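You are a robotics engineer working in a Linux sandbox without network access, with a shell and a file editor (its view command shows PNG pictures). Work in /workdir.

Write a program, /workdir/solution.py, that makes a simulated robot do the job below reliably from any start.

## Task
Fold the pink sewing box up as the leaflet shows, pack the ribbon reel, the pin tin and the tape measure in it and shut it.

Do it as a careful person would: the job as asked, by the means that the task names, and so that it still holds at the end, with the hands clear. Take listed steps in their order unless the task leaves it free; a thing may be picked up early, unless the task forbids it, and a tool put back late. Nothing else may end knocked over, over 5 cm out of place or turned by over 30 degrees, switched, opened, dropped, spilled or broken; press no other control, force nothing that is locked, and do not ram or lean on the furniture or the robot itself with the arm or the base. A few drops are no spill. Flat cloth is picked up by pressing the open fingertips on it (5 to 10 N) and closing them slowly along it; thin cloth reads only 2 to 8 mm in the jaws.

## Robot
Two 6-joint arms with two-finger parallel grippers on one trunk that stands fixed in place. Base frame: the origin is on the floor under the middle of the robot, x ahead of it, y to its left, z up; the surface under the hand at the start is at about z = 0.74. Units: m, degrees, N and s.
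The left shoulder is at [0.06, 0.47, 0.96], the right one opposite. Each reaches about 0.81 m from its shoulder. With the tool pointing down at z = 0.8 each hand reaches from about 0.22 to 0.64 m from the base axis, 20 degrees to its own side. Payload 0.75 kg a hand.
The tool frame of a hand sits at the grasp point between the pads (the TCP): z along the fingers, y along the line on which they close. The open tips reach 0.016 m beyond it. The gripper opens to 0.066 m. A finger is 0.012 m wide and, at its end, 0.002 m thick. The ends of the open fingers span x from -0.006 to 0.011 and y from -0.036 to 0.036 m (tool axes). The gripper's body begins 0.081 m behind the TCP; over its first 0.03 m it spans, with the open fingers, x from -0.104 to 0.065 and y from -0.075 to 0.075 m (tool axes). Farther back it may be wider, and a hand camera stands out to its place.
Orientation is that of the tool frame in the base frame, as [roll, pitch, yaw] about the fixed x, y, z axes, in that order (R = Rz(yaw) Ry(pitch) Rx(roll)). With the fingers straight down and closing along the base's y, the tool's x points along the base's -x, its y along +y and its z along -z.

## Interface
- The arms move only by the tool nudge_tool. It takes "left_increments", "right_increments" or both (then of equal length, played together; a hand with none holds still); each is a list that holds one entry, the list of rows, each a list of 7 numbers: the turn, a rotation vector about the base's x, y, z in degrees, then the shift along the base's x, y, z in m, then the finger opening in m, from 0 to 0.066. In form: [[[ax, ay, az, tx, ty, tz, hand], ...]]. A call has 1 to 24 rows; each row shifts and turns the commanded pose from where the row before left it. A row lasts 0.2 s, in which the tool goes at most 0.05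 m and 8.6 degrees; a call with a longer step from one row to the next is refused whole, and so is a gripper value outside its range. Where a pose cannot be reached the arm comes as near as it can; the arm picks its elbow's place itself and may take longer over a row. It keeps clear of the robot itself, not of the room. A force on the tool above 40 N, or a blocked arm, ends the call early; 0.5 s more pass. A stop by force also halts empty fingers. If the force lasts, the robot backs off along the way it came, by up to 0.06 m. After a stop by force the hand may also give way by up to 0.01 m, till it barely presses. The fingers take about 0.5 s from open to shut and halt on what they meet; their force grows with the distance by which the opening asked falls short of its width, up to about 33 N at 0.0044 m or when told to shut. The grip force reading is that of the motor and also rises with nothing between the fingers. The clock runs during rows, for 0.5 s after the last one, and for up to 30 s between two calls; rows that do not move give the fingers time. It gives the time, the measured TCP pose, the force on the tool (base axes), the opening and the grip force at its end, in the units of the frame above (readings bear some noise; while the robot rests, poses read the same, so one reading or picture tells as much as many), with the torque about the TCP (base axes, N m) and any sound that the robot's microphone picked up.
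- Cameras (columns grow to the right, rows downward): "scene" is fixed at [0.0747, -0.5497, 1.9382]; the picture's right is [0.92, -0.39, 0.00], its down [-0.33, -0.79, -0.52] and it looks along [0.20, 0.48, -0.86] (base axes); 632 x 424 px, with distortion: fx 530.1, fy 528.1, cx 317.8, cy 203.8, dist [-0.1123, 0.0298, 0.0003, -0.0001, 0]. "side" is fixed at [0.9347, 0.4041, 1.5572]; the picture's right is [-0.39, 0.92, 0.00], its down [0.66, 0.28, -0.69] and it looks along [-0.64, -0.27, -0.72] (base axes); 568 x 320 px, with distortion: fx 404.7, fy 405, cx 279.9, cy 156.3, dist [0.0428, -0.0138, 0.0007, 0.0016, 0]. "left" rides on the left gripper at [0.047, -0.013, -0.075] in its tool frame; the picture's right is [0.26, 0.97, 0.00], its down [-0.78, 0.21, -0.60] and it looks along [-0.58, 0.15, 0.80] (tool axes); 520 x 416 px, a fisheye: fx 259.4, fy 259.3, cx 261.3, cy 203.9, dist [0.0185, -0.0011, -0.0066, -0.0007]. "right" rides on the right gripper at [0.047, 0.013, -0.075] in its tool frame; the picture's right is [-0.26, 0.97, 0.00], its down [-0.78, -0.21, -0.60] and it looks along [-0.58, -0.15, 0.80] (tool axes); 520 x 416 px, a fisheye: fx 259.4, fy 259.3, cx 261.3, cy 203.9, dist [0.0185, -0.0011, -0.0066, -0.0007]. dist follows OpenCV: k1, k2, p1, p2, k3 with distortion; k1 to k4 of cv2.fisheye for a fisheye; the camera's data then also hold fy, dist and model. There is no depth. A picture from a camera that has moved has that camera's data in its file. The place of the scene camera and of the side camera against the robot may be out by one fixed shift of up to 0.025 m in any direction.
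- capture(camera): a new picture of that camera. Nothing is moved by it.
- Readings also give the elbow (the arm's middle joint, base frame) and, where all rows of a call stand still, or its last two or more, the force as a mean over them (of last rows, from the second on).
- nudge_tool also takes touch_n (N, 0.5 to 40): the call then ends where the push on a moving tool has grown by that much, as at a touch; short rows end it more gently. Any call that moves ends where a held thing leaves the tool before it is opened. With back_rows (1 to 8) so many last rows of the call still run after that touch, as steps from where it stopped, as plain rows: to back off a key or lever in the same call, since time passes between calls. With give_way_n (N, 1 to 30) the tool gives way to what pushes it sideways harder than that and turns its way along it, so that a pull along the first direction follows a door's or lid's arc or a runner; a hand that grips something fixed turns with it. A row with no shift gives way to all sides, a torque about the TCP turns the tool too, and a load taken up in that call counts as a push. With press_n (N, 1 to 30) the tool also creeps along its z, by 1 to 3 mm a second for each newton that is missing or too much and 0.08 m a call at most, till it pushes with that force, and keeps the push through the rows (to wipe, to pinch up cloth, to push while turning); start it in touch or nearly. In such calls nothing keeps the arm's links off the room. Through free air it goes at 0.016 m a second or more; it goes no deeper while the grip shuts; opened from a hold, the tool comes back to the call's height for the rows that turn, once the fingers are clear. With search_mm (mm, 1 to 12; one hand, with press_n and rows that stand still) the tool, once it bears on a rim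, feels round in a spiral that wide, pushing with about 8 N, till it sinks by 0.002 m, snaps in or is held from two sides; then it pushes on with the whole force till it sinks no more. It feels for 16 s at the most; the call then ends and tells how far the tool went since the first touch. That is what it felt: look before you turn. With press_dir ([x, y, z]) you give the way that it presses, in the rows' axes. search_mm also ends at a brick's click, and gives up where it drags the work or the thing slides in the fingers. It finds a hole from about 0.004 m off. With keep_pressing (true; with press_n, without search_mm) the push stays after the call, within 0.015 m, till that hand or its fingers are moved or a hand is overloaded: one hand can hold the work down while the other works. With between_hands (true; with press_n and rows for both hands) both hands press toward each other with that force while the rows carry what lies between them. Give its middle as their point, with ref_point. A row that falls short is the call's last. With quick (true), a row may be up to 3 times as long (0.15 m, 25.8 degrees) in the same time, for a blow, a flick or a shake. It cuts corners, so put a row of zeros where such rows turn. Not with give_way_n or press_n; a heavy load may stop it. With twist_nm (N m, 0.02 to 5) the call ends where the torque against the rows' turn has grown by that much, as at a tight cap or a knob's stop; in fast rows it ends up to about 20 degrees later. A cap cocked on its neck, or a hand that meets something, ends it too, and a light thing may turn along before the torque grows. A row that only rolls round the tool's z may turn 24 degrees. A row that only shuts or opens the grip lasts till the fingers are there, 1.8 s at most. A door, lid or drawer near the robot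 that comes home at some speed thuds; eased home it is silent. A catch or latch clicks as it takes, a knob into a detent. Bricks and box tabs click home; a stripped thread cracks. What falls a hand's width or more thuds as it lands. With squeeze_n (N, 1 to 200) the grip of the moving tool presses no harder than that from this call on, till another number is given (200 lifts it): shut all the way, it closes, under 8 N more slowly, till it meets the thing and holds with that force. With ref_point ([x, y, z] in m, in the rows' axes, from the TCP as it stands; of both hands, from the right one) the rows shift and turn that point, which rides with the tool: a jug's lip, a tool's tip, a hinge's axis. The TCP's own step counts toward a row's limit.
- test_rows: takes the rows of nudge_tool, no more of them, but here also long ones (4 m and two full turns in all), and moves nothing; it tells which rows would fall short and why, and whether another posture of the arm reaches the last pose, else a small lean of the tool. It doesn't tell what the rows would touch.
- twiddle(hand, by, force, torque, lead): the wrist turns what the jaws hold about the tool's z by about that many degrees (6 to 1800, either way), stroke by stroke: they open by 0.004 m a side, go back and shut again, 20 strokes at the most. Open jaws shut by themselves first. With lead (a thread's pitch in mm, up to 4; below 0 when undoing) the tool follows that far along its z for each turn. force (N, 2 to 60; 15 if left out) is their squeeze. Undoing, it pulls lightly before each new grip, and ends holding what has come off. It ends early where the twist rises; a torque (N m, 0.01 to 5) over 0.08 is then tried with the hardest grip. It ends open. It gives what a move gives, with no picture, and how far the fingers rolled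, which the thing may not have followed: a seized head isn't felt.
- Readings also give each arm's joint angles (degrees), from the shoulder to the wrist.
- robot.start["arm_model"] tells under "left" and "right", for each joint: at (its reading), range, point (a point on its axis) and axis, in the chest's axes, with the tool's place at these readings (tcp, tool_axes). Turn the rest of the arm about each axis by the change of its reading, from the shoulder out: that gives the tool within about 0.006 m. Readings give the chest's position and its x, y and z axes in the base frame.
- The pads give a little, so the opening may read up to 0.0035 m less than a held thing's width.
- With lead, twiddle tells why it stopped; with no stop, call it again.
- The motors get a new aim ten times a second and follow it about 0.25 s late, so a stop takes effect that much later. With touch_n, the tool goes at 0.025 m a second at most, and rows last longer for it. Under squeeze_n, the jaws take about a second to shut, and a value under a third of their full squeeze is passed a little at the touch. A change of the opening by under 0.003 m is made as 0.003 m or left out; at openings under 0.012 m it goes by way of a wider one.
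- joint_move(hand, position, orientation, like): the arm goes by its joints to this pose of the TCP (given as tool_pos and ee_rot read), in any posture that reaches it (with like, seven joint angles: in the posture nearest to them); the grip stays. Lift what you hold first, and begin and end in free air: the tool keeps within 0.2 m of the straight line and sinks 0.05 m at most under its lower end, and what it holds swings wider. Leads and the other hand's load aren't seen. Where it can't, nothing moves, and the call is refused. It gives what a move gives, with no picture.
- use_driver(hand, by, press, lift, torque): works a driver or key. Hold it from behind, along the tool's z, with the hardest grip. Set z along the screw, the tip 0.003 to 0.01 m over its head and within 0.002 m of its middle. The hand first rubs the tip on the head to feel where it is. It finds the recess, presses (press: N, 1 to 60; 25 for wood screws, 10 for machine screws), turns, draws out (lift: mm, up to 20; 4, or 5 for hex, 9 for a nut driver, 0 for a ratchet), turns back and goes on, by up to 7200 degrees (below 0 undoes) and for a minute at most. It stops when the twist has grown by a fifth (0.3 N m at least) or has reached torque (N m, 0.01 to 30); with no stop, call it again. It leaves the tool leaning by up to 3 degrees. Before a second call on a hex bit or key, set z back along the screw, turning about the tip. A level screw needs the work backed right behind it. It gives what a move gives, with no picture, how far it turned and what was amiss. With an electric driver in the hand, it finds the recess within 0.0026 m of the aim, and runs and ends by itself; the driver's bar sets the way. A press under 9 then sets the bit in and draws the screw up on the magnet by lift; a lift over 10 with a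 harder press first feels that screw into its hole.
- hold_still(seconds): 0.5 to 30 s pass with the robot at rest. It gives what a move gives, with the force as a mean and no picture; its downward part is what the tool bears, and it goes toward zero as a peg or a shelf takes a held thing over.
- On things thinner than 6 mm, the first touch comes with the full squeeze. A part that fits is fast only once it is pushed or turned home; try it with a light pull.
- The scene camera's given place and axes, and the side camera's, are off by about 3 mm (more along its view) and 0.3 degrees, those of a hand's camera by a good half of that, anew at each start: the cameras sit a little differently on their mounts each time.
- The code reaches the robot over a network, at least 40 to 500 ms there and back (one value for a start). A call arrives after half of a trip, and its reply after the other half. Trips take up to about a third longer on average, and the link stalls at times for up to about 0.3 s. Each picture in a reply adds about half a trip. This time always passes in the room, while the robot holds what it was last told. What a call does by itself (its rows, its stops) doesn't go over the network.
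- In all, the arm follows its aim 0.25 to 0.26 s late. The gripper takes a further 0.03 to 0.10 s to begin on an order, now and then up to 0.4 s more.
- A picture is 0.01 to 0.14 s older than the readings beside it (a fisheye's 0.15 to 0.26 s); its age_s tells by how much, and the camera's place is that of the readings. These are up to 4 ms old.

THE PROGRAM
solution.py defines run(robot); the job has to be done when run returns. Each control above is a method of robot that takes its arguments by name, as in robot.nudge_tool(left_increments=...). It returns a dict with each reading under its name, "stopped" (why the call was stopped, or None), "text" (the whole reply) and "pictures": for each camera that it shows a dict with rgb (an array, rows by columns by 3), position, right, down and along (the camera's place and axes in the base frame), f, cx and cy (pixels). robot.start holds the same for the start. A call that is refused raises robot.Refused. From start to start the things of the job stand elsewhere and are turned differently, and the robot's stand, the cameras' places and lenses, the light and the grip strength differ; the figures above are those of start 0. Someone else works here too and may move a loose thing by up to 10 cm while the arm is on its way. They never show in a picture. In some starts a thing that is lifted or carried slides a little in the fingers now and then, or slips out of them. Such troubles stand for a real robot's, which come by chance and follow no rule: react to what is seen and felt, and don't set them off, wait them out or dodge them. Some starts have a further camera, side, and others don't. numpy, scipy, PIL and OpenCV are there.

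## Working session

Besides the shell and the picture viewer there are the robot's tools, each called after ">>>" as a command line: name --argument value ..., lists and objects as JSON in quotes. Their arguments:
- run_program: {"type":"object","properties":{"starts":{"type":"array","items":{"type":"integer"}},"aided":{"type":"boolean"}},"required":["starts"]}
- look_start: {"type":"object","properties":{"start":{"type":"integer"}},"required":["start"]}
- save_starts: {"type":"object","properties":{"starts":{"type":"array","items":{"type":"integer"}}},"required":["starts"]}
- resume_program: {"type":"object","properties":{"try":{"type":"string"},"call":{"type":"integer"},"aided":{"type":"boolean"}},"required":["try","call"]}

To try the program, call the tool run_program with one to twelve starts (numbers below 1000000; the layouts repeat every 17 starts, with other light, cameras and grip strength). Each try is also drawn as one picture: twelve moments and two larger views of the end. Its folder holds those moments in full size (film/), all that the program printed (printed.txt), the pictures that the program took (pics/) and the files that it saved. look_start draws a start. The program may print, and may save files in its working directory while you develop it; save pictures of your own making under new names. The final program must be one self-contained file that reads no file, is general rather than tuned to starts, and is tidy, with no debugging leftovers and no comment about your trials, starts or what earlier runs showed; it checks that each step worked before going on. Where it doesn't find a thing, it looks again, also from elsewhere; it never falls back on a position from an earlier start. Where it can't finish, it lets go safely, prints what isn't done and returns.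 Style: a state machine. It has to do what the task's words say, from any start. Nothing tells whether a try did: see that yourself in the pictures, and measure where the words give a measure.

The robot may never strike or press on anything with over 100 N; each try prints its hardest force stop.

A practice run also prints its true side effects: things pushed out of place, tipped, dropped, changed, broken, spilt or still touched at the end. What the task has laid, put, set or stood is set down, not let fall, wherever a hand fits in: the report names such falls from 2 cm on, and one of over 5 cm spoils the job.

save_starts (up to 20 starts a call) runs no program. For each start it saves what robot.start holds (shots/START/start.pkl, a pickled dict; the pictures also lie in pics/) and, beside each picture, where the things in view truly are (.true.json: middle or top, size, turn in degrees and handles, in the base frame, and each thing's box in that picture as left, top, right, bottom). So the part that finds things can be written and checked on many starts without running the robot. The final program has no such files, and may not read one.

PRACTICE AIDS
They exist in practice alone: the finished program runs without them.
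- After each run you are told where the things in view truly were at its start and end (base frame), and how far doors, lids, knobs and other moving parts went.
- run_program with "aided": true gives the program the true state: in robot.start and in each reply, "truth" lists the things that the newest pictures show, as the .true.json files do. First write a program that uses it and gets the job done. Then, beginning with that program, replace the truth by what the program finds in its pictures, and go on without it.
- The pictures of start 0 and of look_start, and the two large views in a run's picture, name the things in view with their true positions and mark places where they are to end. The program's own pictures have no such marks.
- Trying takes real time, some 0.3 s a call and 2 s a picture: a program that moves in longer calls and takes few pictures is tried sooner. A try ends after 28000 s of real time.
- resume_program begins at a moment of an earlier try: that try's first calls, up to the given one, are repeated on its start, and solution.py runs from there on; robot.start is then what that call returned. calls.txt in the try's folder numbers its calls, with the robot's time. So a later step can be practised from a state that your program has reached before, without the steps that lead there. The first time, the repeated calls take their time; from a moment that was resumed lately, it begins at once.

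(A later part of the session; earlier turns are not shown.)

View /workdir/v/all_a.png

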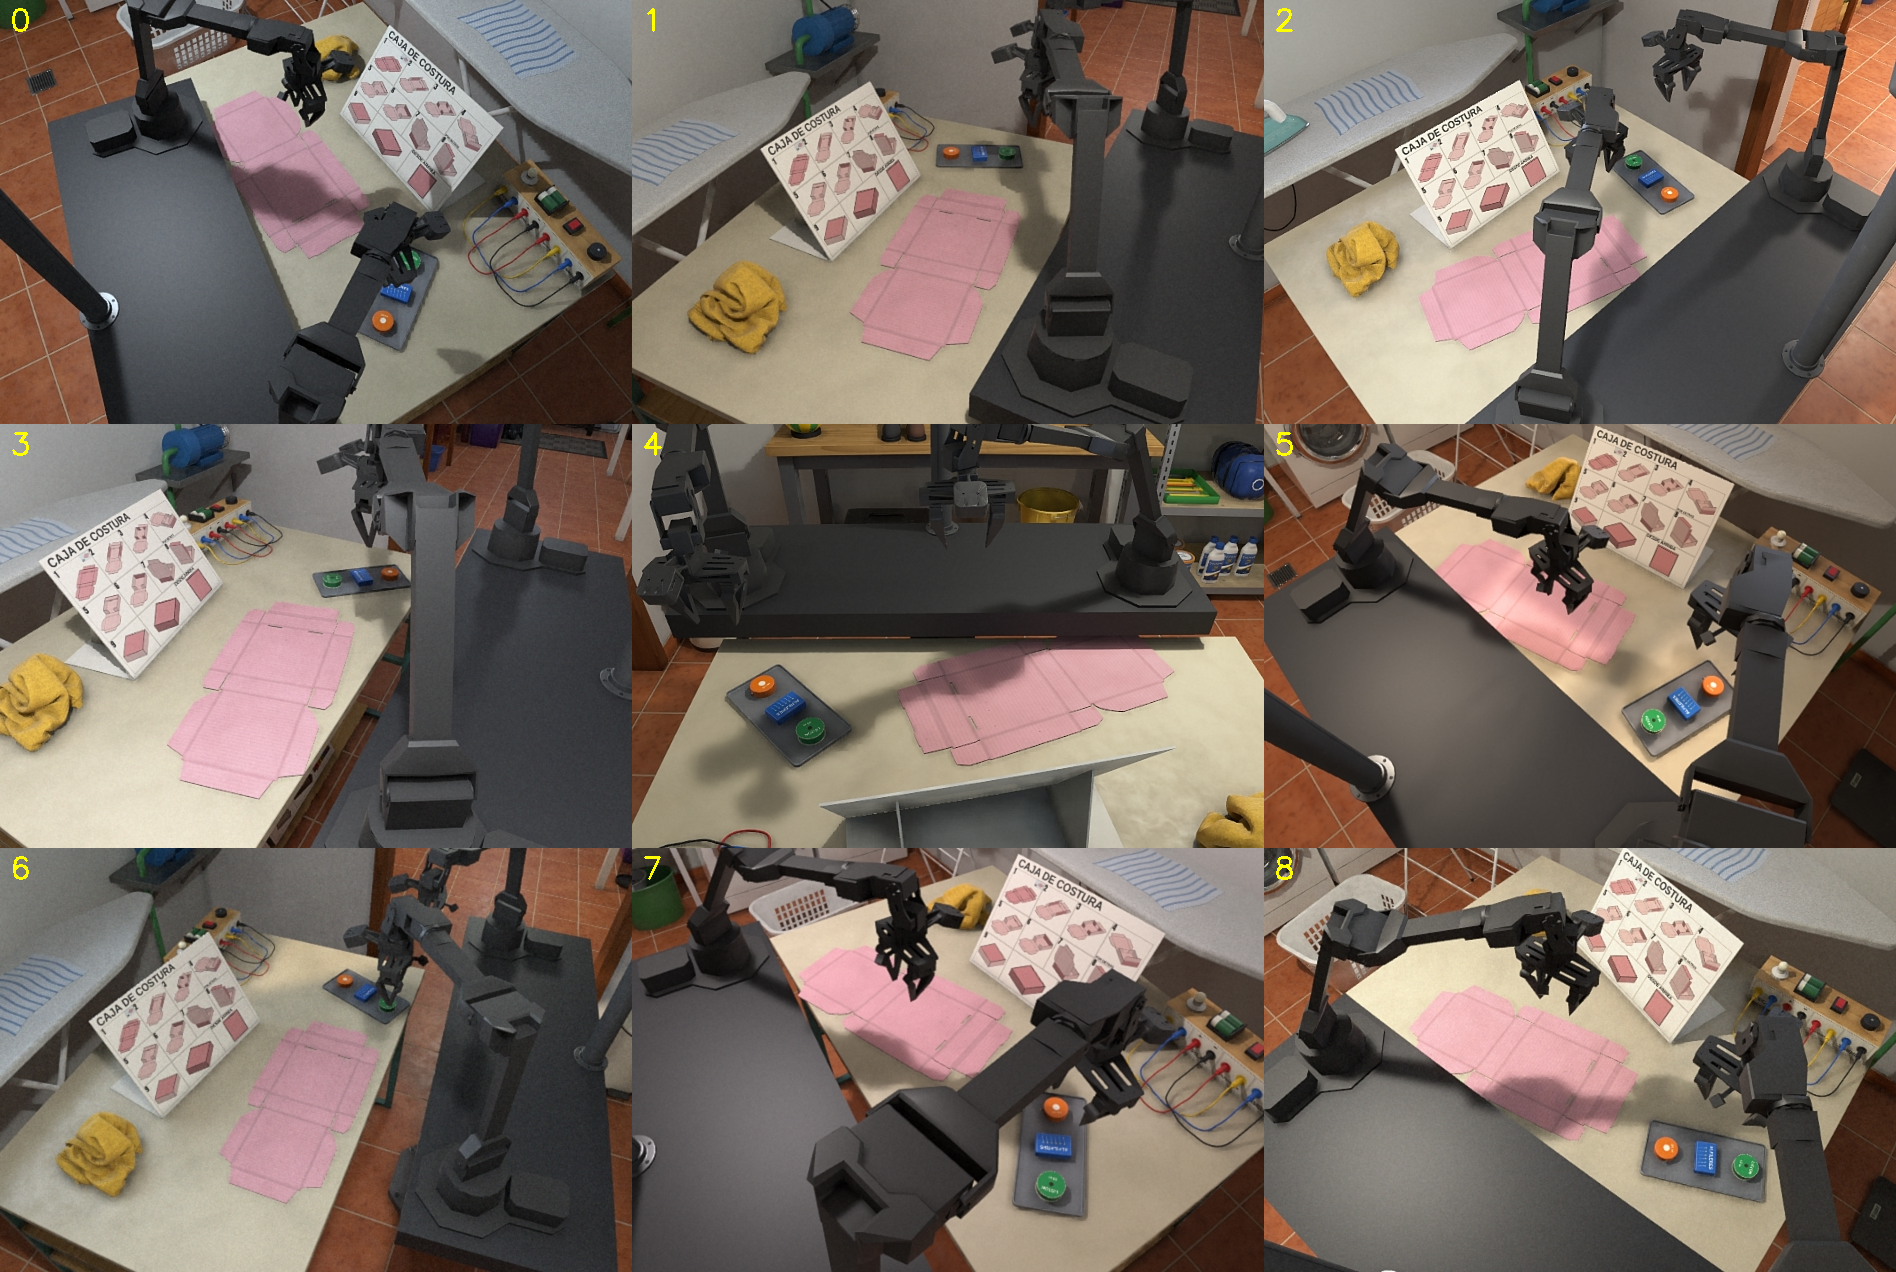

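View /workdir/v/all_b.png

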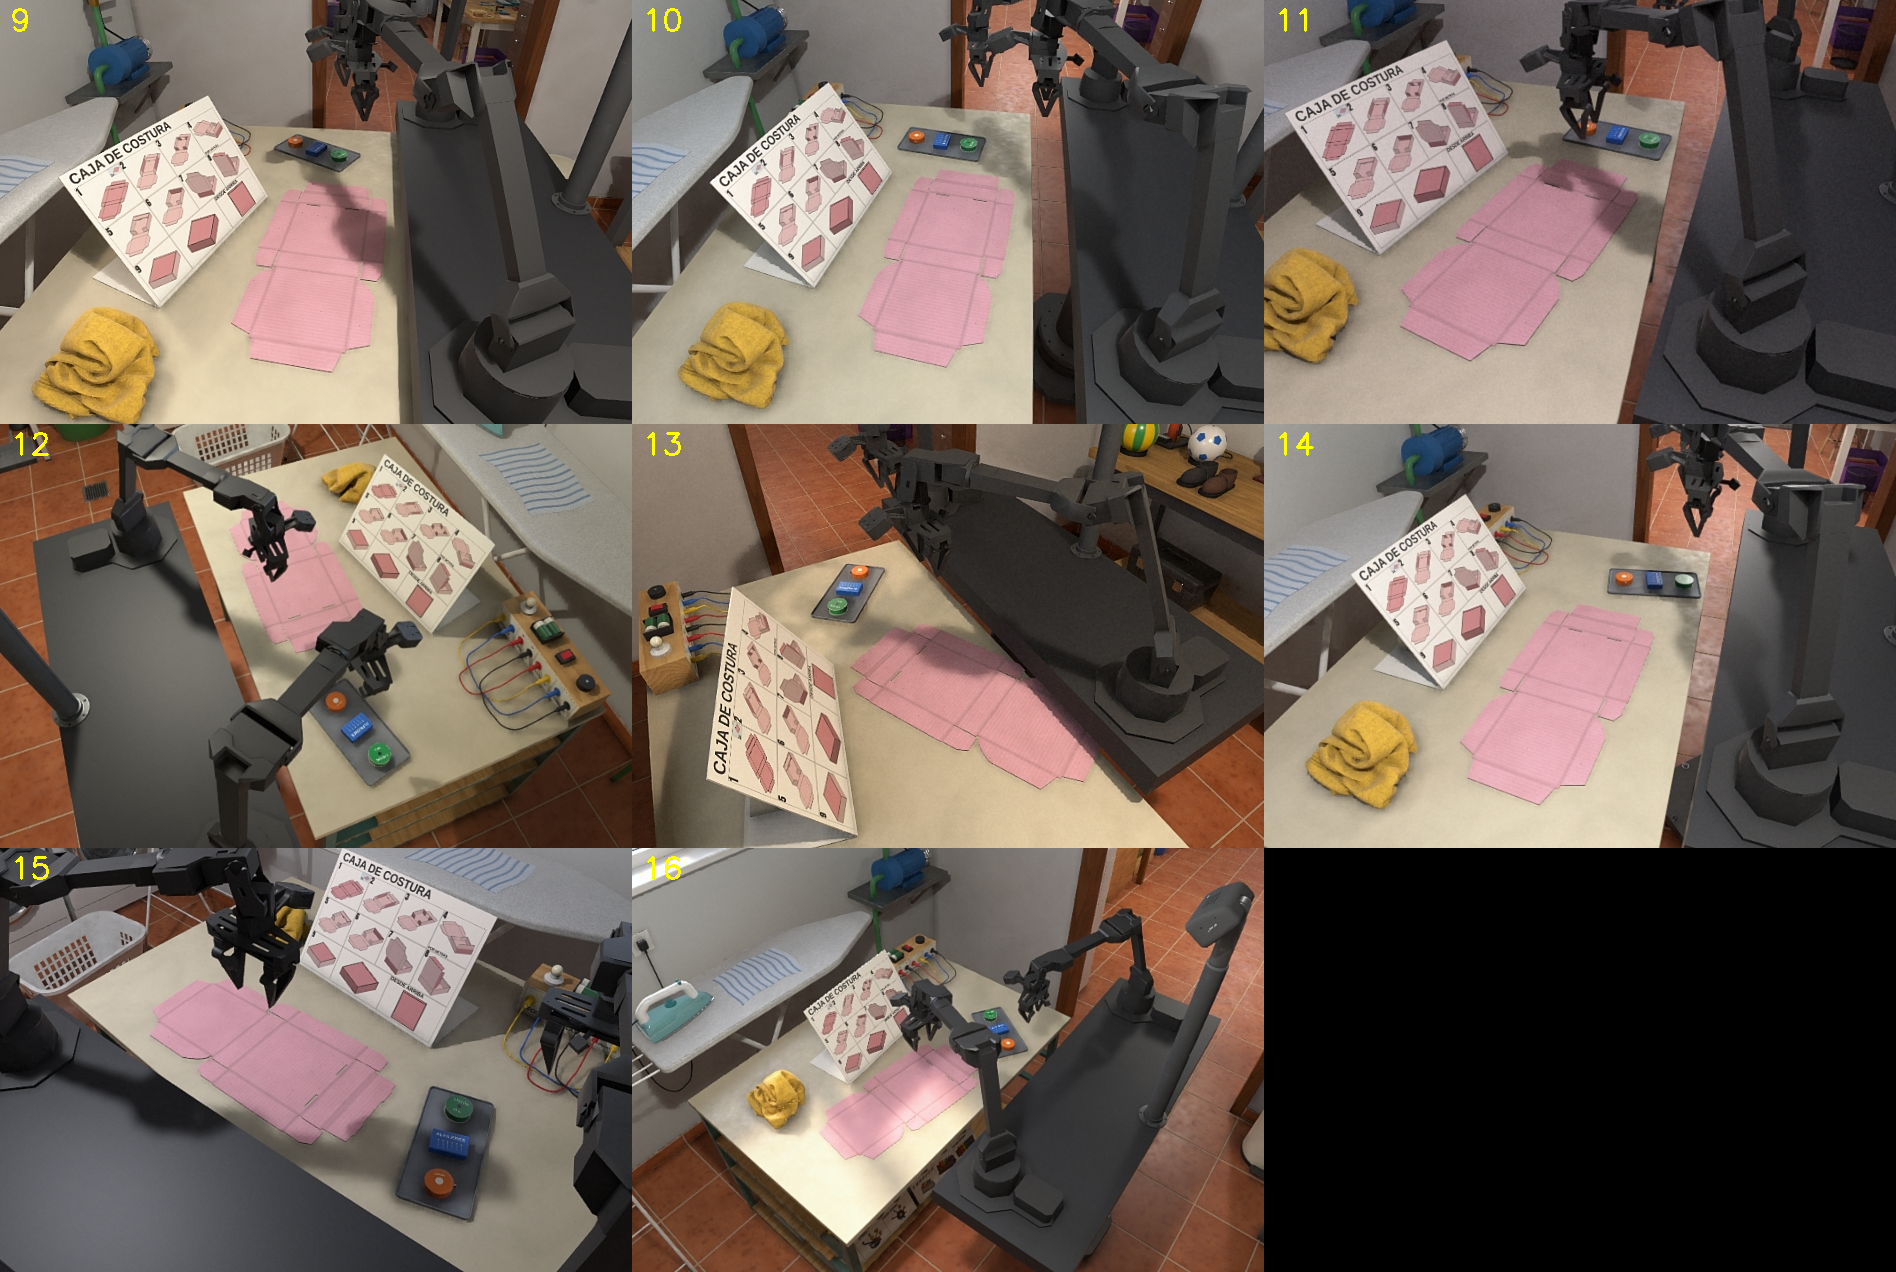

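```bash
cd /workdir; python3 -c "
import cv2,numpy as np
im=cv2.imread('shots/11/pics/000_scene.png')[30:270,0:260]
a=cv2.resize(im,None,fx=4,fy=4,interpolation=cv2.INTER_CUBIC)
cv2.imwrite('v/leaf.png',a)
ims=[cv2.imread(f'shots/{i}/pics/000_left.png') for i in range(17)]
cv2.imwrite('v/all_left.png',np.vstack([np.hstack(ims[i*4:i*4+4]) for i in range(3)]))
"
python3 - <<'E'
import json
names={}
for i in range(17):
  for c in ['scene','side','left','right']:
    d=json.load(open(f'/workdir/shots/{i}/pics/000_{c}.true.json'))
    for t in d['things']:
        names.setdefault(t['name'],[]).append((i,t))
for n,l in names.items(): print(n,len(l),l[0])
E
```

```text
pink sewing box 68 (0, {'name': 'pink sewing box', 'centre': [0.34, 0.191, 0.741], 'size': [0.183, 0.193, 0.003], 'yaw': 9.0, 'tilt': 0, 'foot_top_z': [0.74, 0.743], 'box': [250, 148, 345, 229]})
ribbon reel 68 (0, {'name': 'ribbon reel', 'centre': [0.507, -0.129, 0.753], 'size': [0.052, 0.052, 0.019], 'yaw': -59.0, 'tilt': 0, 'foot_top_z': [0.744, 0.763], 'box': [400, 251, 421, 270]})
pink sewing box inside 68 (0, {'name': 'pink sewing box inside', 'top': [0.339, 0.193, 0.743], 'size': [0.156, 0.156], 'yaw': 9.0})
pin tin 68 (0, {'name': 'pin tin', 'centre': [0.443, -0.184, 0.753], 'size': [0.068, 0.044, 0.018], 'yaw': -45.0, 'tilt': 0, 'foot_top_z': [0.744, 0.762], 'box': [380, 283, 413, 305]})
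tape measure 68 (0, {'name': 'tape measure', 'centre': [0.381, -0.241, 0.753], 'size': [0.055, 0.05, 0.018], 'yaw': -39.0, 'tilt': 0, 'foot_top_z': [0.744, 0.762], 'box': [372, 311, 396, 333]})
notions tray 68 (0, {'name': 'notions tray', 'centre': [0.443, -0.184, 0.744], 'size': [0.13, 0.26, 0.009], 'yaw': -49.0, 'tilt': 0, 'foot_top_z': [0.74, 0.749], 'box': [358, 246, 438, 351]})
pink sewing box right side 64 (0, {'name': 'pink sewing box right side', 'centre': [0.454, 0.209, 0.741], 'moves': 'turns', 'axis': [0.16, -0.99, 0.0], 'pivot': [0.43, 0.205, 0.741], 'now': 0.0, 'shut_open': [90.0, 0.0], 'box': [308, 141, 361, 196]})
pink sewing box back wall 60 (0, {'name': 'pink sewing box back wall', 'centre': [0.321, 0.311, 0.741], 'moves': 'turns', 'axis': [0.99, 0.16, 0.0], 'pivot': [0.324, 0.286, 0.741], 'now': -0.0, 'shut_open': [90.0, 0.0], 'box': [242, 136, 307, 176]})
pink sewing box front wall 68 (0, {'name': 'pink sewing box front wall', 'centre': [0.359, 0.071, 0.741], 'moves': 'turns', 'axis': [-0.99, -0.16, 0.0], 'pivot': [0.355, 0.096, 0.741], 'now': -0.0, 'shut_open': [90.0, 0.0], 'box': [286, 197, 357, 244]})
pink sewing box left side 68 (0, {'name': 'pink sewing box left side', 'centre': [0.225, 0.173, 0.741], 'moves': 'turns', 'axis': [-0.16, 0.99, 0.0], 'pivot': [0.249, 0.177, 0.741], 'now': 0.0, 'shut_open': [90.0, 0.0], 'box': [235, 177, 286, 238]})
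pink sewing box inner wall 68 (0, {'name': 'pink sewing box inner wall', 'centre': [0.367, 0.017, 0.741], 'handles': [[0.37, 0.001, 0.741]], 'moves': 'turns', 'axis': [-0.99, -0.16, 0.0], 'pivot': [0.364, 0.041, 0.741], 'now': 0.0, 'shut_open': [90.0, 0.0], 'box': [298, 213, 364, 259]})
pink sewing box right back ear 40 (0, {'name': 'pink sewing box right back ear', 'centre': [0.435, 0.328, 0.741], 'handles': [[0.428, 0.349, 0.741]], 'moves': 'turns', 'axis': [0.99, 0.16, 0.0], 'pivot': [0.44, 0.301, 0.741], 'now': 0.0, 'shut_open': [90.0, 0.0], 'box': [299, 130, 322, 148]})
pink sewing box right front ear 68 (0, {'name': 'pink sewing box right front ear', 'centre': [0.473, 0.088, 0.741], 'handles': [[0.473, 0.065, 0.741]], 'moves': 'turns', 'axis': [-0.99, -0.16, 0.0], 'pivot': [0.47, 0.117, 0.741], 'now': -0.0, 'shut_open': [90.0, 0.0], 'box': [345, 188, 369, 212]})
pink sewing box wall top 68 (0, {'name': 'pink sewing box wall top', 'centre': [0.363, 0.044, 0.741], 'moves': 'turns', 'axis': [-0.99, -0.16, 0.0], 'pivot': [0.362, 0.047, 0.741], 'now': -0.0, 'shut_open': [90.0, 0.0], 'box': [297, 211, 356, 245]})
pink sewing box left back ear 68 (0, {'name': 'pink sewing box left back ear', 'centre': [0.206, 0.292, 0.741], 'handles': [[0.213, 0.314, 0.741]], 'moves': 'turns', 'axis': [0.99, 0.16, 0.0], 'pivot': [0.21, 0.265, 0.741], 'now': 0.0, 'shut_open': [90.0, 0.0], 'box': [229, 163, 249, 184]})
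pink sewing box left front ear 68 (0, {'name': 'pink sewing box left front ear', 'centre': [0.244, 0.052, 0.741], 'handles': [[0.258, 0.031, 0.741]], 'moves': 'turns', 'axis': [-0.99, -0.16, 0.0], 'pivot': [0.239, 0.081, 0.741], 'now': -0.0, 'shut_open': [90.0, 0.0], 'box': [270, 229, 296, 253]})
pink sewing box left lid wing 12 (3, {'name': 'pink sewing box left lid wing', 'centre': [0.305, 0.308, 0.741], 'handles': [[0.289, 0.316, 0.741]], 'moves': 'turns', 'axis': [-0.22, 0.98, 0.0], 'pivot': [0.325, 0.309, 0.741], 'now': 0.0, 'shut_open': [90.0, 0.0], 'box': [277, 282, 319, 354]})
black test lead 8 (4, {'name': 'black test lead', 'centre': [0.705, -0.386, 0.758], 'corners': [[0.674, -0.452, 0.742], [0.787, -0.469, 0.785], [0.788, -0.305, 0.785], [0.671, -0.319, 0.753]], 'top_z': 0.785, 'box': [21, 412, 103, 430]})
red test lead 4 (4, {'name': 'red test lead', 'centre': [0.702, -0.304, 0.758], 'corners': [[0.643, -0.336, 0.745], [0.787, -0.346, 0.785], [0.788, -0.264, 0.785], [0.64, -0.274, 0.742]], 'top_z': 0.785, 'box': [82, 404, 139, 431]})
```

View /workdir/v/leaf.png

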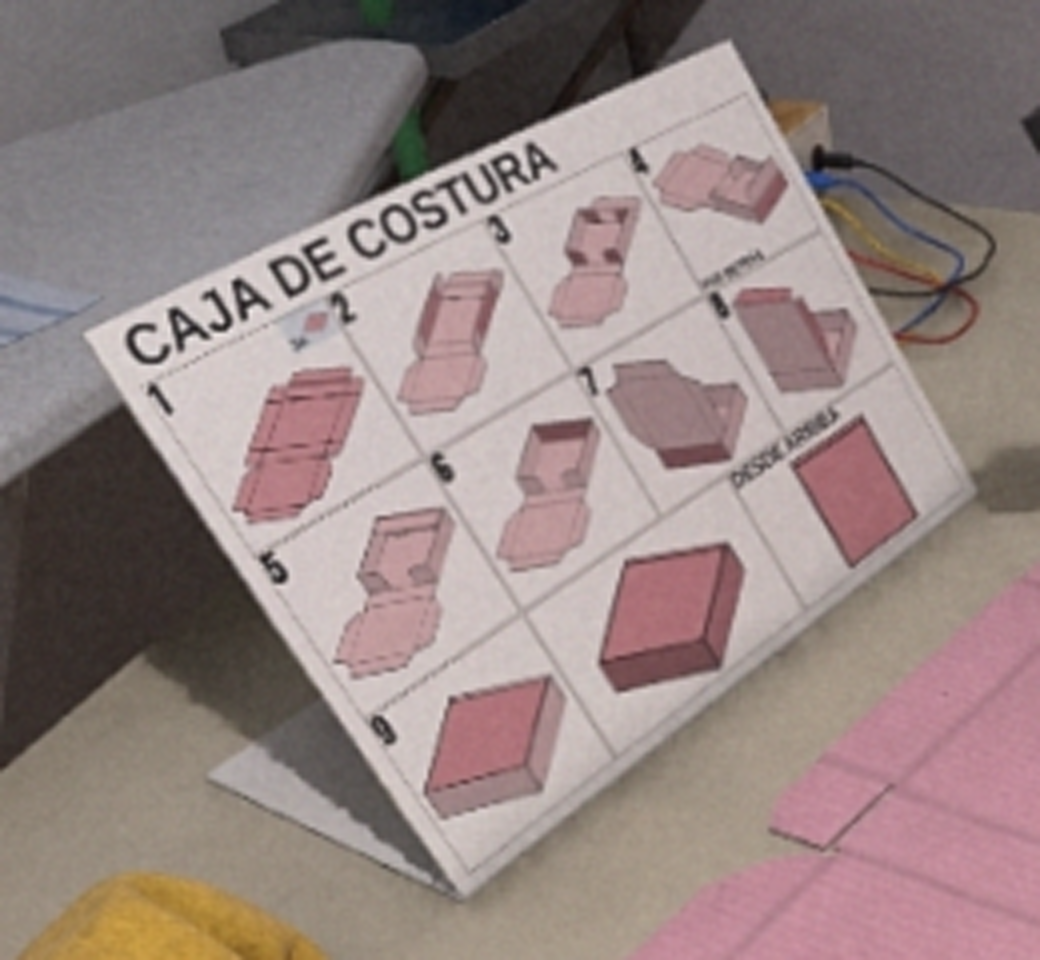

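View /workdir/v/all_left.png

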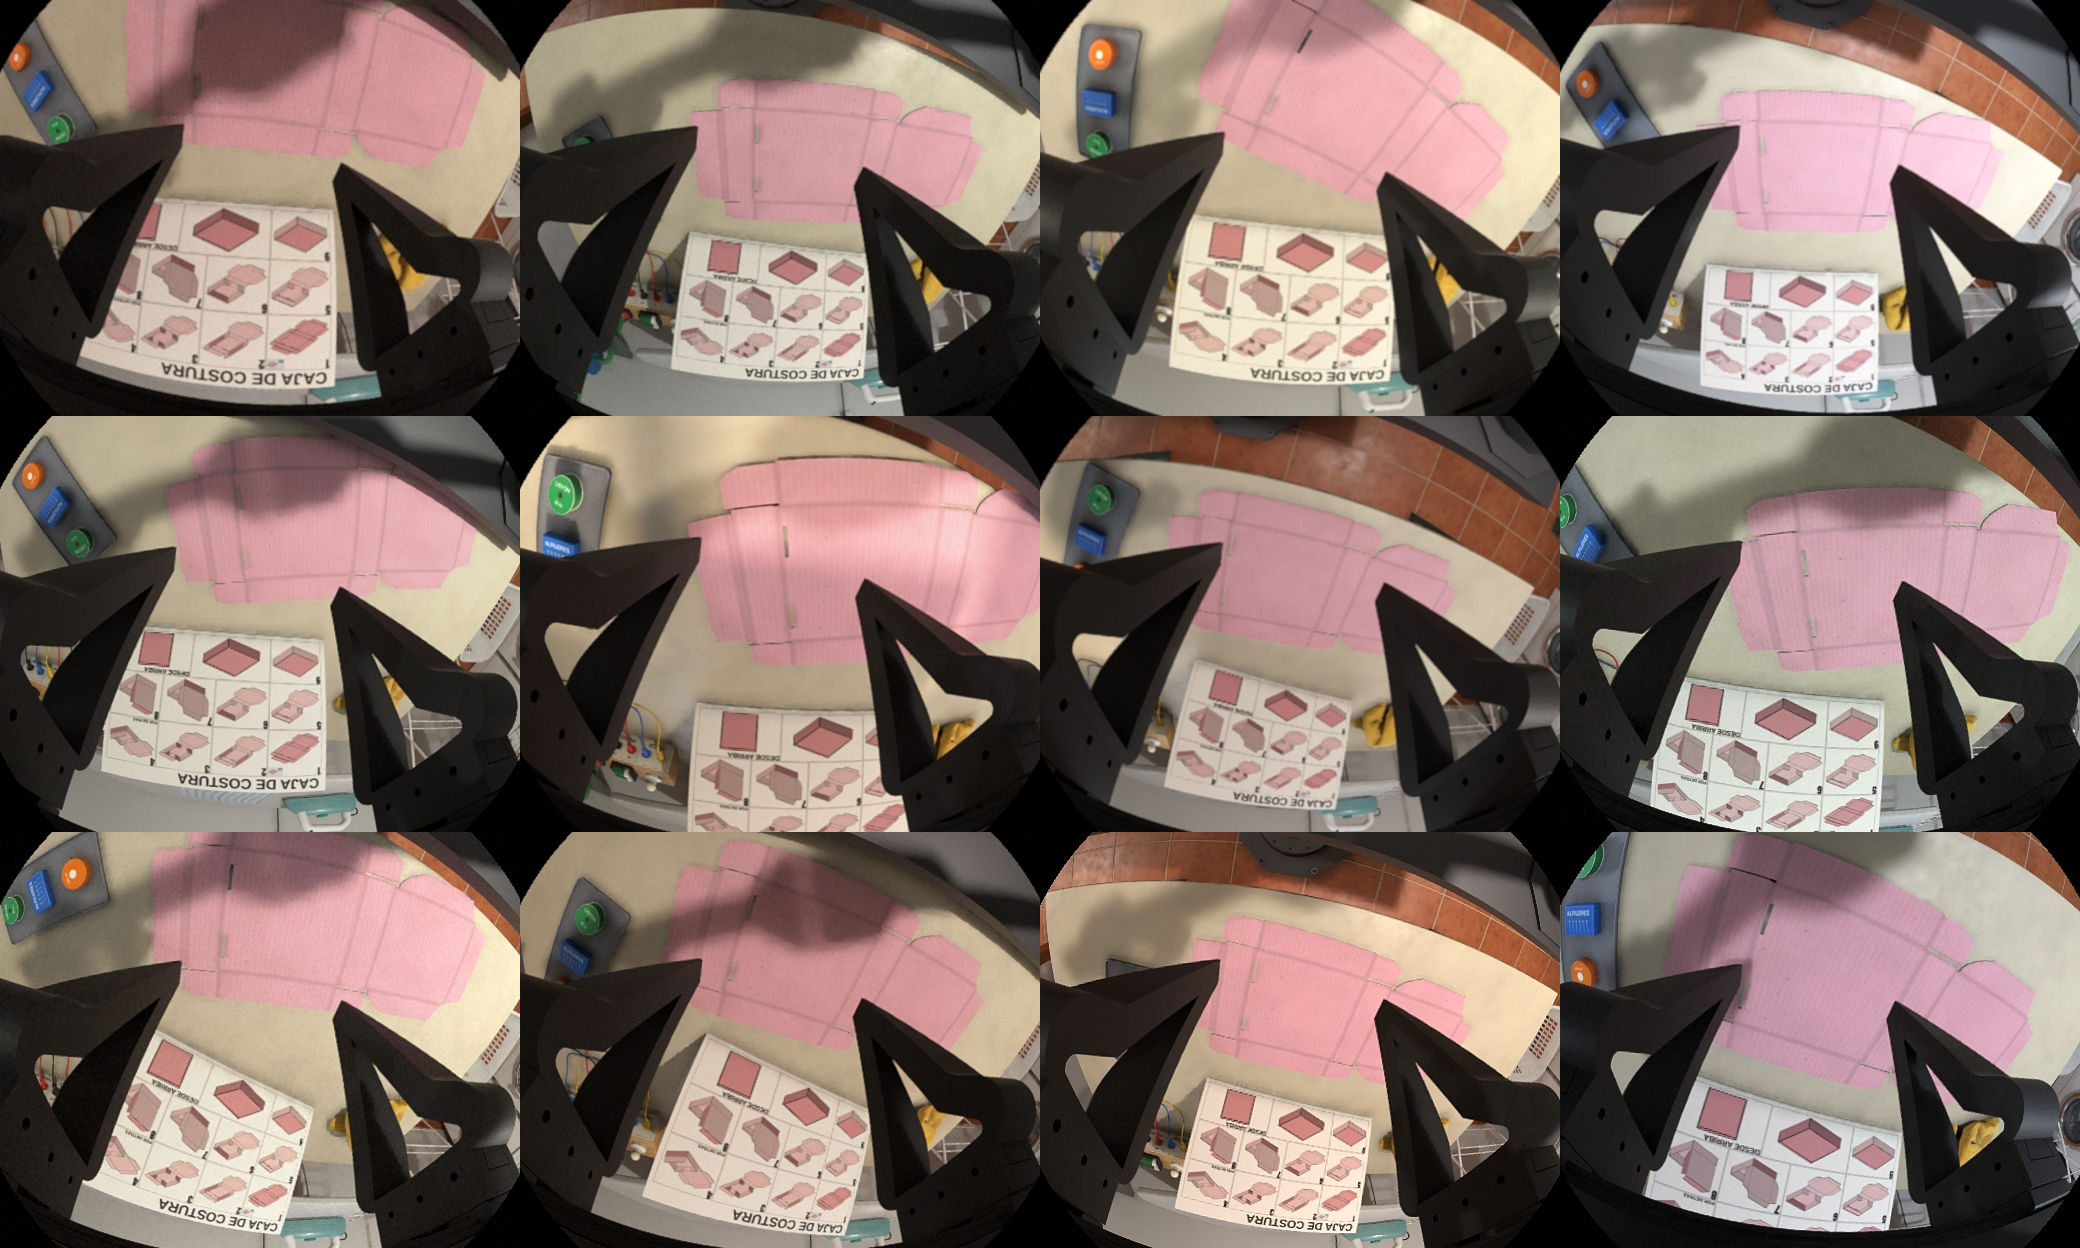

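```bash
mkdir -p /workdir/dev; cd /workdir; cat > dev/util.py <<'E'
import cv2,numpy as np,json,pickle
def project(cam,P):
    P=np.asarray(P,float); d=P-np.asarray(cam['position'])
    x=d@np.asarray(cam['right']); y=d@np.asarray(cam['down']); z=d@np.asarray(cam['along'])
    k=cam['dist']
    if cam['model']=='fisheye':
        r=np.hypot(x,y)+1e-12; t=np.arctan2(r,z); t2=t*t
        td=t*(1+t2*(k[0]+t2*(k[1]+t2*(k[2]+t2*k[3]))))
        a=x/r*td; b=y/r*td
        bad=t>1.35
    else:
        a=x/z; b=y/z; r2=a*a+b*b; g=1+r2*(k[0]+r2*(k[1]+r2*k[4]))
        a,b=a*g+2*k[2]*a*b+k[3]*(r2+2*a*a), b*g+k[2]*(r2+2*b*b)+2*k[3]*a*b
        bad=(z<=0)|(r2>1.2)
    uv=np.stack([cam['cx']+cam['f']*a,cam['cy']+cam['fy']*b],-1)
    uv[bad]=-1e4
    return uv
def rectify(cam,c,yaw,z,ur,vr,res):
    u=np.arange(ur[0],ur[1],res); v=np.arange(vr[1],vr[0],-res)
    U,V=np.meshgrid(u,v); cs,sn=np.cos(yaw),np.sin(yaw)
    P=np.stack([c[0]+cs*U-sn*V,c[1]+sn*U+cs*V,np.full_like(U,z)],-1)
    uv=project(cam,P).astype(np.float32)
    return cv2.remap(cam['rgb'],uv[...,0],uv[...,1],cv2.INTER_CUBIC)
def load(i):
    s=pickle.load(open(f'/workdir/shots/{i}/start.pkl','rb'))
    tr={}
    for c in s['pictures']:
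        for t in json.load(open(f'/workdir/shots/{i}/pics/000_{c}.true.json'))['things']: tr[t['name']]=t
    return s,tr
E
python3 - <<'E'
import sys; sys.path.insert(0,'/workdir/dev')
from util import *
out=[]
acc={}
for i in range(17):
    s,tr=load(i); b=tr['pink sewing box']; c=np.array(b['centre']); 
    yaw=np.radians(b['yaw'])
    a=np.array(tr['pink sewing box left back ear']['handles'][0])-np.array(tr['pink sewing box left front ear']['handles'][0])
    R=np.array([[np.cos(yaw),np.sin(yaw),0],[-np.sin(yaw),np.cos(yaw),0],[0,0,1]])
    for n,t in tr.items():
        if 'pivot' in t:
            acc.setdefault(n,[]).append(np.r_[R@(np.array(t['pivot'])-c),R@(np.array(t['centre'])-c),R@(np.array(t.get('handles',[t['centre']])[0])-c),t['now']])
    if i in (1,5,7,10,4):
        cam=s['pictures']['left' if i in (5,7) else 'scene']
        out.append(rectify(cam,c,yaw,0.743,(-0.17,0.17),(-0.24,0.42),0.0008))
for n,l in acc.items(): print(n,np.round(np.mean(l,0)*1000,1), np.round(np.std(l,0).max()*1000,1))
cv2.imwrite('/workdir/v/rect.png',np.hstack(out)[...,::-1])
E
```

```text
pink sewing box right side [ 91.4  -0.    0.  116.2   0.    0.  116.2   0.    0.    0. ] 0.6
pink sewing box back wall [-3.000e-01  9.660e+01  0.000e+00 -1.000e-01  1.214e+02  0.000e+00
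 -1.000e-01  1.214e+02  0.000e+00  0.000e+00] 0.6
pink sewing box front wall [   0.   -96.6    0.    -0.2 -121.4    0.    -0.2 -121.4    0.     0. ] 0.8
pink sewing box left side [-9.170e+01  1.000e-01  0.000e+00 -1.163e+02  0.000e+00  0.000e+00
 -1.163e+02  0.000e+00  0.000e+00  0.000e+00] 0.7
pink sewing box inner wall [-2.000e-01 -1.524e+02  0.000e+00 -1.000e-01 -1.766e+02  0.000e+00
 -2.000e-01 -1.926e+02  0.000e+00  0.000e+00] 1.0
pink sewing box right back ear [116.3  93.4   0.  115.5 120.9   0.  111.5 141.8   0.    0. ] 0.6
pink sewing box right front ear [ 116.6  -93.2    0.   115.9 -122.4    0.   111.6 -145.2    0.     0. ] 0.9
pink sewing box wall top [  -0.2 -145.7    0.     0.  -149.1    0.     0.  -149.1    0.     0. ] 0.9
pink sewing box left back ear [-116.9   93.2    0.  -116.   120.7    0.  -106.2  141.7    0.     0. ] 0.8
pink sewing box left front ear [-116.9  -93.2    0.  -116.3 -122.4    0.  -106.3 -145.3    0.     0. ] 0.8
pink sewing box left lid wing [ -85.9  237.4    0.  -105.3  241.1    0.  -119.2  252.1    0.     0. ] 0.8
```

View /workdir/v/rect.png

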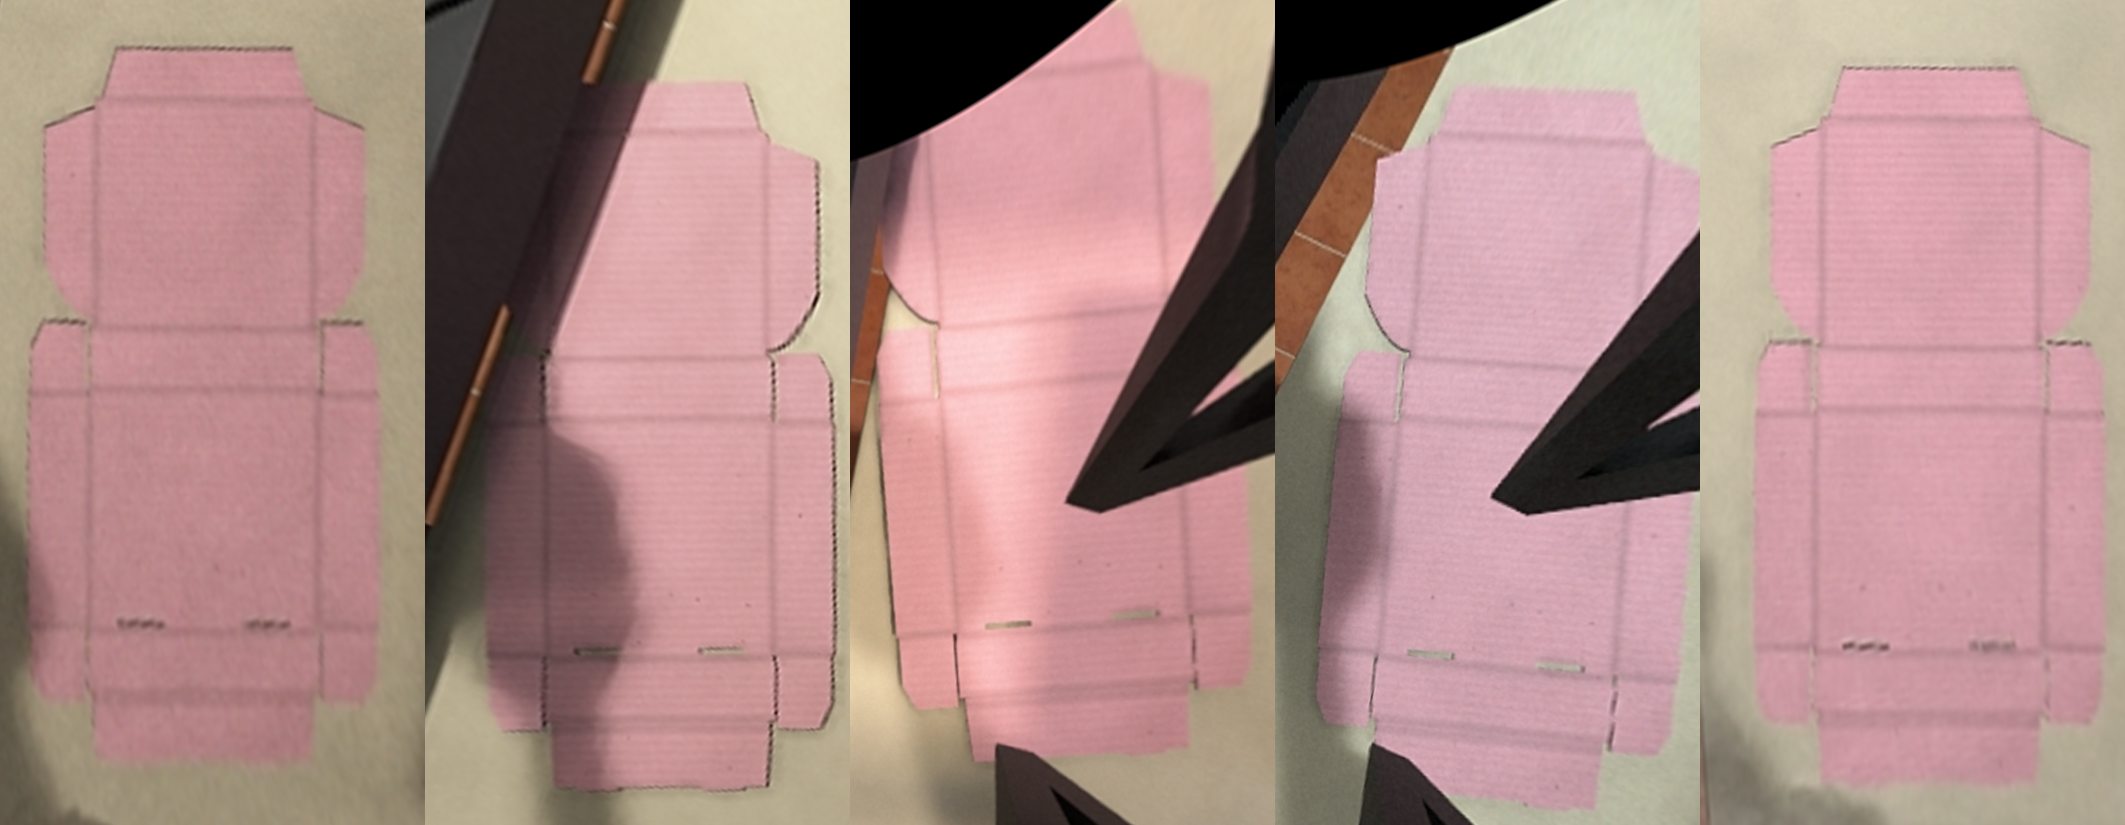

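```bash
cd /workdir; cat > dev/lib0.py <<'E'
import numpy as np, cv2, pickle, time
from scipy.spatial.transform import Rotation as Rot
np.set_printoptions(precision=4, suppress=True, linewidth=200)
def unit(v):
    v=np.asarray(v,float); return v/np.linalg.norm(v)
def rv(v): return Rot.from_rotvec(v).as_matrix()
def logm(R): return Rot.from_matrix(R).as_rotvec()
def rpy(a): return Rot.from_euler('xyz',a,degrees=True).as_matrix()
def frame(z,y):
    z=unit(z); y=unit(np.asarray(y,float)-z*np.dot(y,z)); return np.stack([np.cross(y,z),y,z],1)
class Rig:
    def __init__(s,robot):
        s.r=robot; s.last=robot.start; s.log=[]
        s.cmd={h:s.read(h) for h in ('left','right')}
        s.grip={h:min(0.066,max(0,s.last[h+'_opening'])) for h in ('left','right')}
        s.truth={}
        s.note(robot.start)
    def note(s,rep):
        for t in rep.get('truth',[]) or []:
            if isinstance(t,dict): s.truth[t['name']]=t
    def read(s,h): return np.array(s.last[h+'_tool_pos']),rpy(s.last[h+'_ee_rot'])
    def rows(s,h,poses,step,turn):
        p,R=s.cmd[h]; out=[]; g=s.grip[h]
        for w in poses:
            p2=p if w[0] is None else np.asarray(w[0],float); R2=R if w[1] is None else w[1]
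            if len(w)>2: g=w[2]
            d=p2-p; a=np.degrees(logm(R2@R.T))
            n=max(1,int(np.ceil(max(np.linalg.norm(d)/step,np.linalg.norm(a)/turn)-1e-6)))
            out+=[[*(a/n),*(d/n),g]]*n; p,R=p2,R2
        return [[float(x) for x in r] for r in out]
    def move(s,left=None,right=None,step=0.03,turn=7,still=0,**kw):
        rows={h:s.rows(h,w,step,turn) for h,w in (('left',left),('right',right)) if w}
        n=max(len(r) for r in rows.values())+still
        for h,r in rows.items(): r+=[[0]*6+[r[-1][6]]]*(n-len(r))
        for i in range(0,n,24):
            rep=s.r.nudge_tool(**{h+'_increments':[r[i:i+24]] for h,r in rows.items()},**kw)
            s.last=rep; s.note(rep)
            for h,r in rows.items():
                p,R=s.cmd[h]
                for q in r[i:i+24]: p=p+q[3:6]; R=rv(np.radians(q[:3]))@R
                s.cmd[h]=(p,R); s.grip[h]=q[6]
            if rep['stopped']:
                print('  STOPPED',rep['stopped']); break
        return rep
    def show(s,tag,hands=('left','right')):
        for h in hands:
            p,R=s.read(h); c,C=s.cmd[h]
            print(f"{tag} t={s.last['time_s']} {h[0]} p",p,'err',np.round((p-c)*1000,1),np.round(np.degrees(logm(R@C.T)),1),'F',s.last[h+'_wrist_force'],'q',s.last[h+'_joint angles'],'o',s.last[h+'_opening'])
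    def snap(s,cam,tag=''):
        rep=s.r.capture(camera=cam); s.note(rep)
        s.log.append(dict(tag=tag,cam=cam,pic=rep['pictures'][cam],last={k:v for k,v in s.last.items() if k not in('pictures','arm_model')},truth=rep.get('truth'),cmd=dict(s.cmd)))
        return rep
    def save(s): pickle.dump(s.log,open('log.pkl','wb'))
    def angles(s,tag=''):
        print(tag,{n[16:]:t['now'] for n,t in s.truth.items() if 'now' in t}, s.truth['pink sewing box']['centre'], s.truth['pink sewing box']['yaw'],s.truth['pink sewing box']['tilt'])
E
cat > dev/e1.py <<'E'
def run(robot):
    g=Rig(robot)
    print(type(robot.start['truth']), str(robot.start['truth'])[:300])
    print([a for a in dir(robot) if not a.startswith('_')])
    b=g.truth['pink sewing box']; c=np.array(b['centre']); yaw=np.radians(b['yaw'])
    U=np.array([np.cos(yaw),np.sin(yaw),0]); V=np.array([-U[1],U[0],0]); Z=np.array([0,0,1.])
    g.show('start')
    D=frame(-Z,V)
    t=time.time()
    rep=g.move(left=[(c+0.1*V+0.04*U+0.25*Z,D)]); print(time.time()-t); print(rep['text']); print(rep.keys(), rep['pictures'].keys())
    g.show('a',['left']); r=g.snap('left','a'); print(r['text'],r.keys(), time.time()-t)
    for k,(u,v,z) in enumerate([(0.04,-0.08,0.15),(0.04,0.05,0.12),(0.04,0.25,0.15),(0.0,0.1,0.08),(0.0,0.0,0.06)]):
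        g.move(left=[(c+v*V+u*U+z*Z,D)]); g.show(f'b{k}',['left']); g.snap('left',f'b{k}')
    g.move(left=[(None,None,0.0)],still=3); g.show('shut',['left']); g.snap('left','shut')
    for k in range(3):
        g.move(left=[(None,None)]); g.show('zero',['left'])
    for k in range(18):
        g.move(left=[(g.cmd['left'][0]-0.003*Z,None)],still=2); g.show(f'd{k}',['left'])
    g.snap('left','down'); g.snap('scene','down'); g.snap('side','down')
    g.move(left=[(g.cmd['left'][0]+0.05*Z,None)]); g.show('up',['left'])
    rep=g.move(left=[(g.cmd['left'][0]-0.07*Z,None)],step=0.004,touch_n=5); g.show('touch',['left']); print(rep['text'])
    for k in range(2):
        g.move(left=[(None,None)]); g.show('zero',['left'])
    g.move(left=[(g.cmd['left'][0]+0.05*Z,None)]); g.show('up',['left'])
    g.save()
E
cat dev/lib0.py dev/e1.py > solution.py
```

```text
(no output)
```

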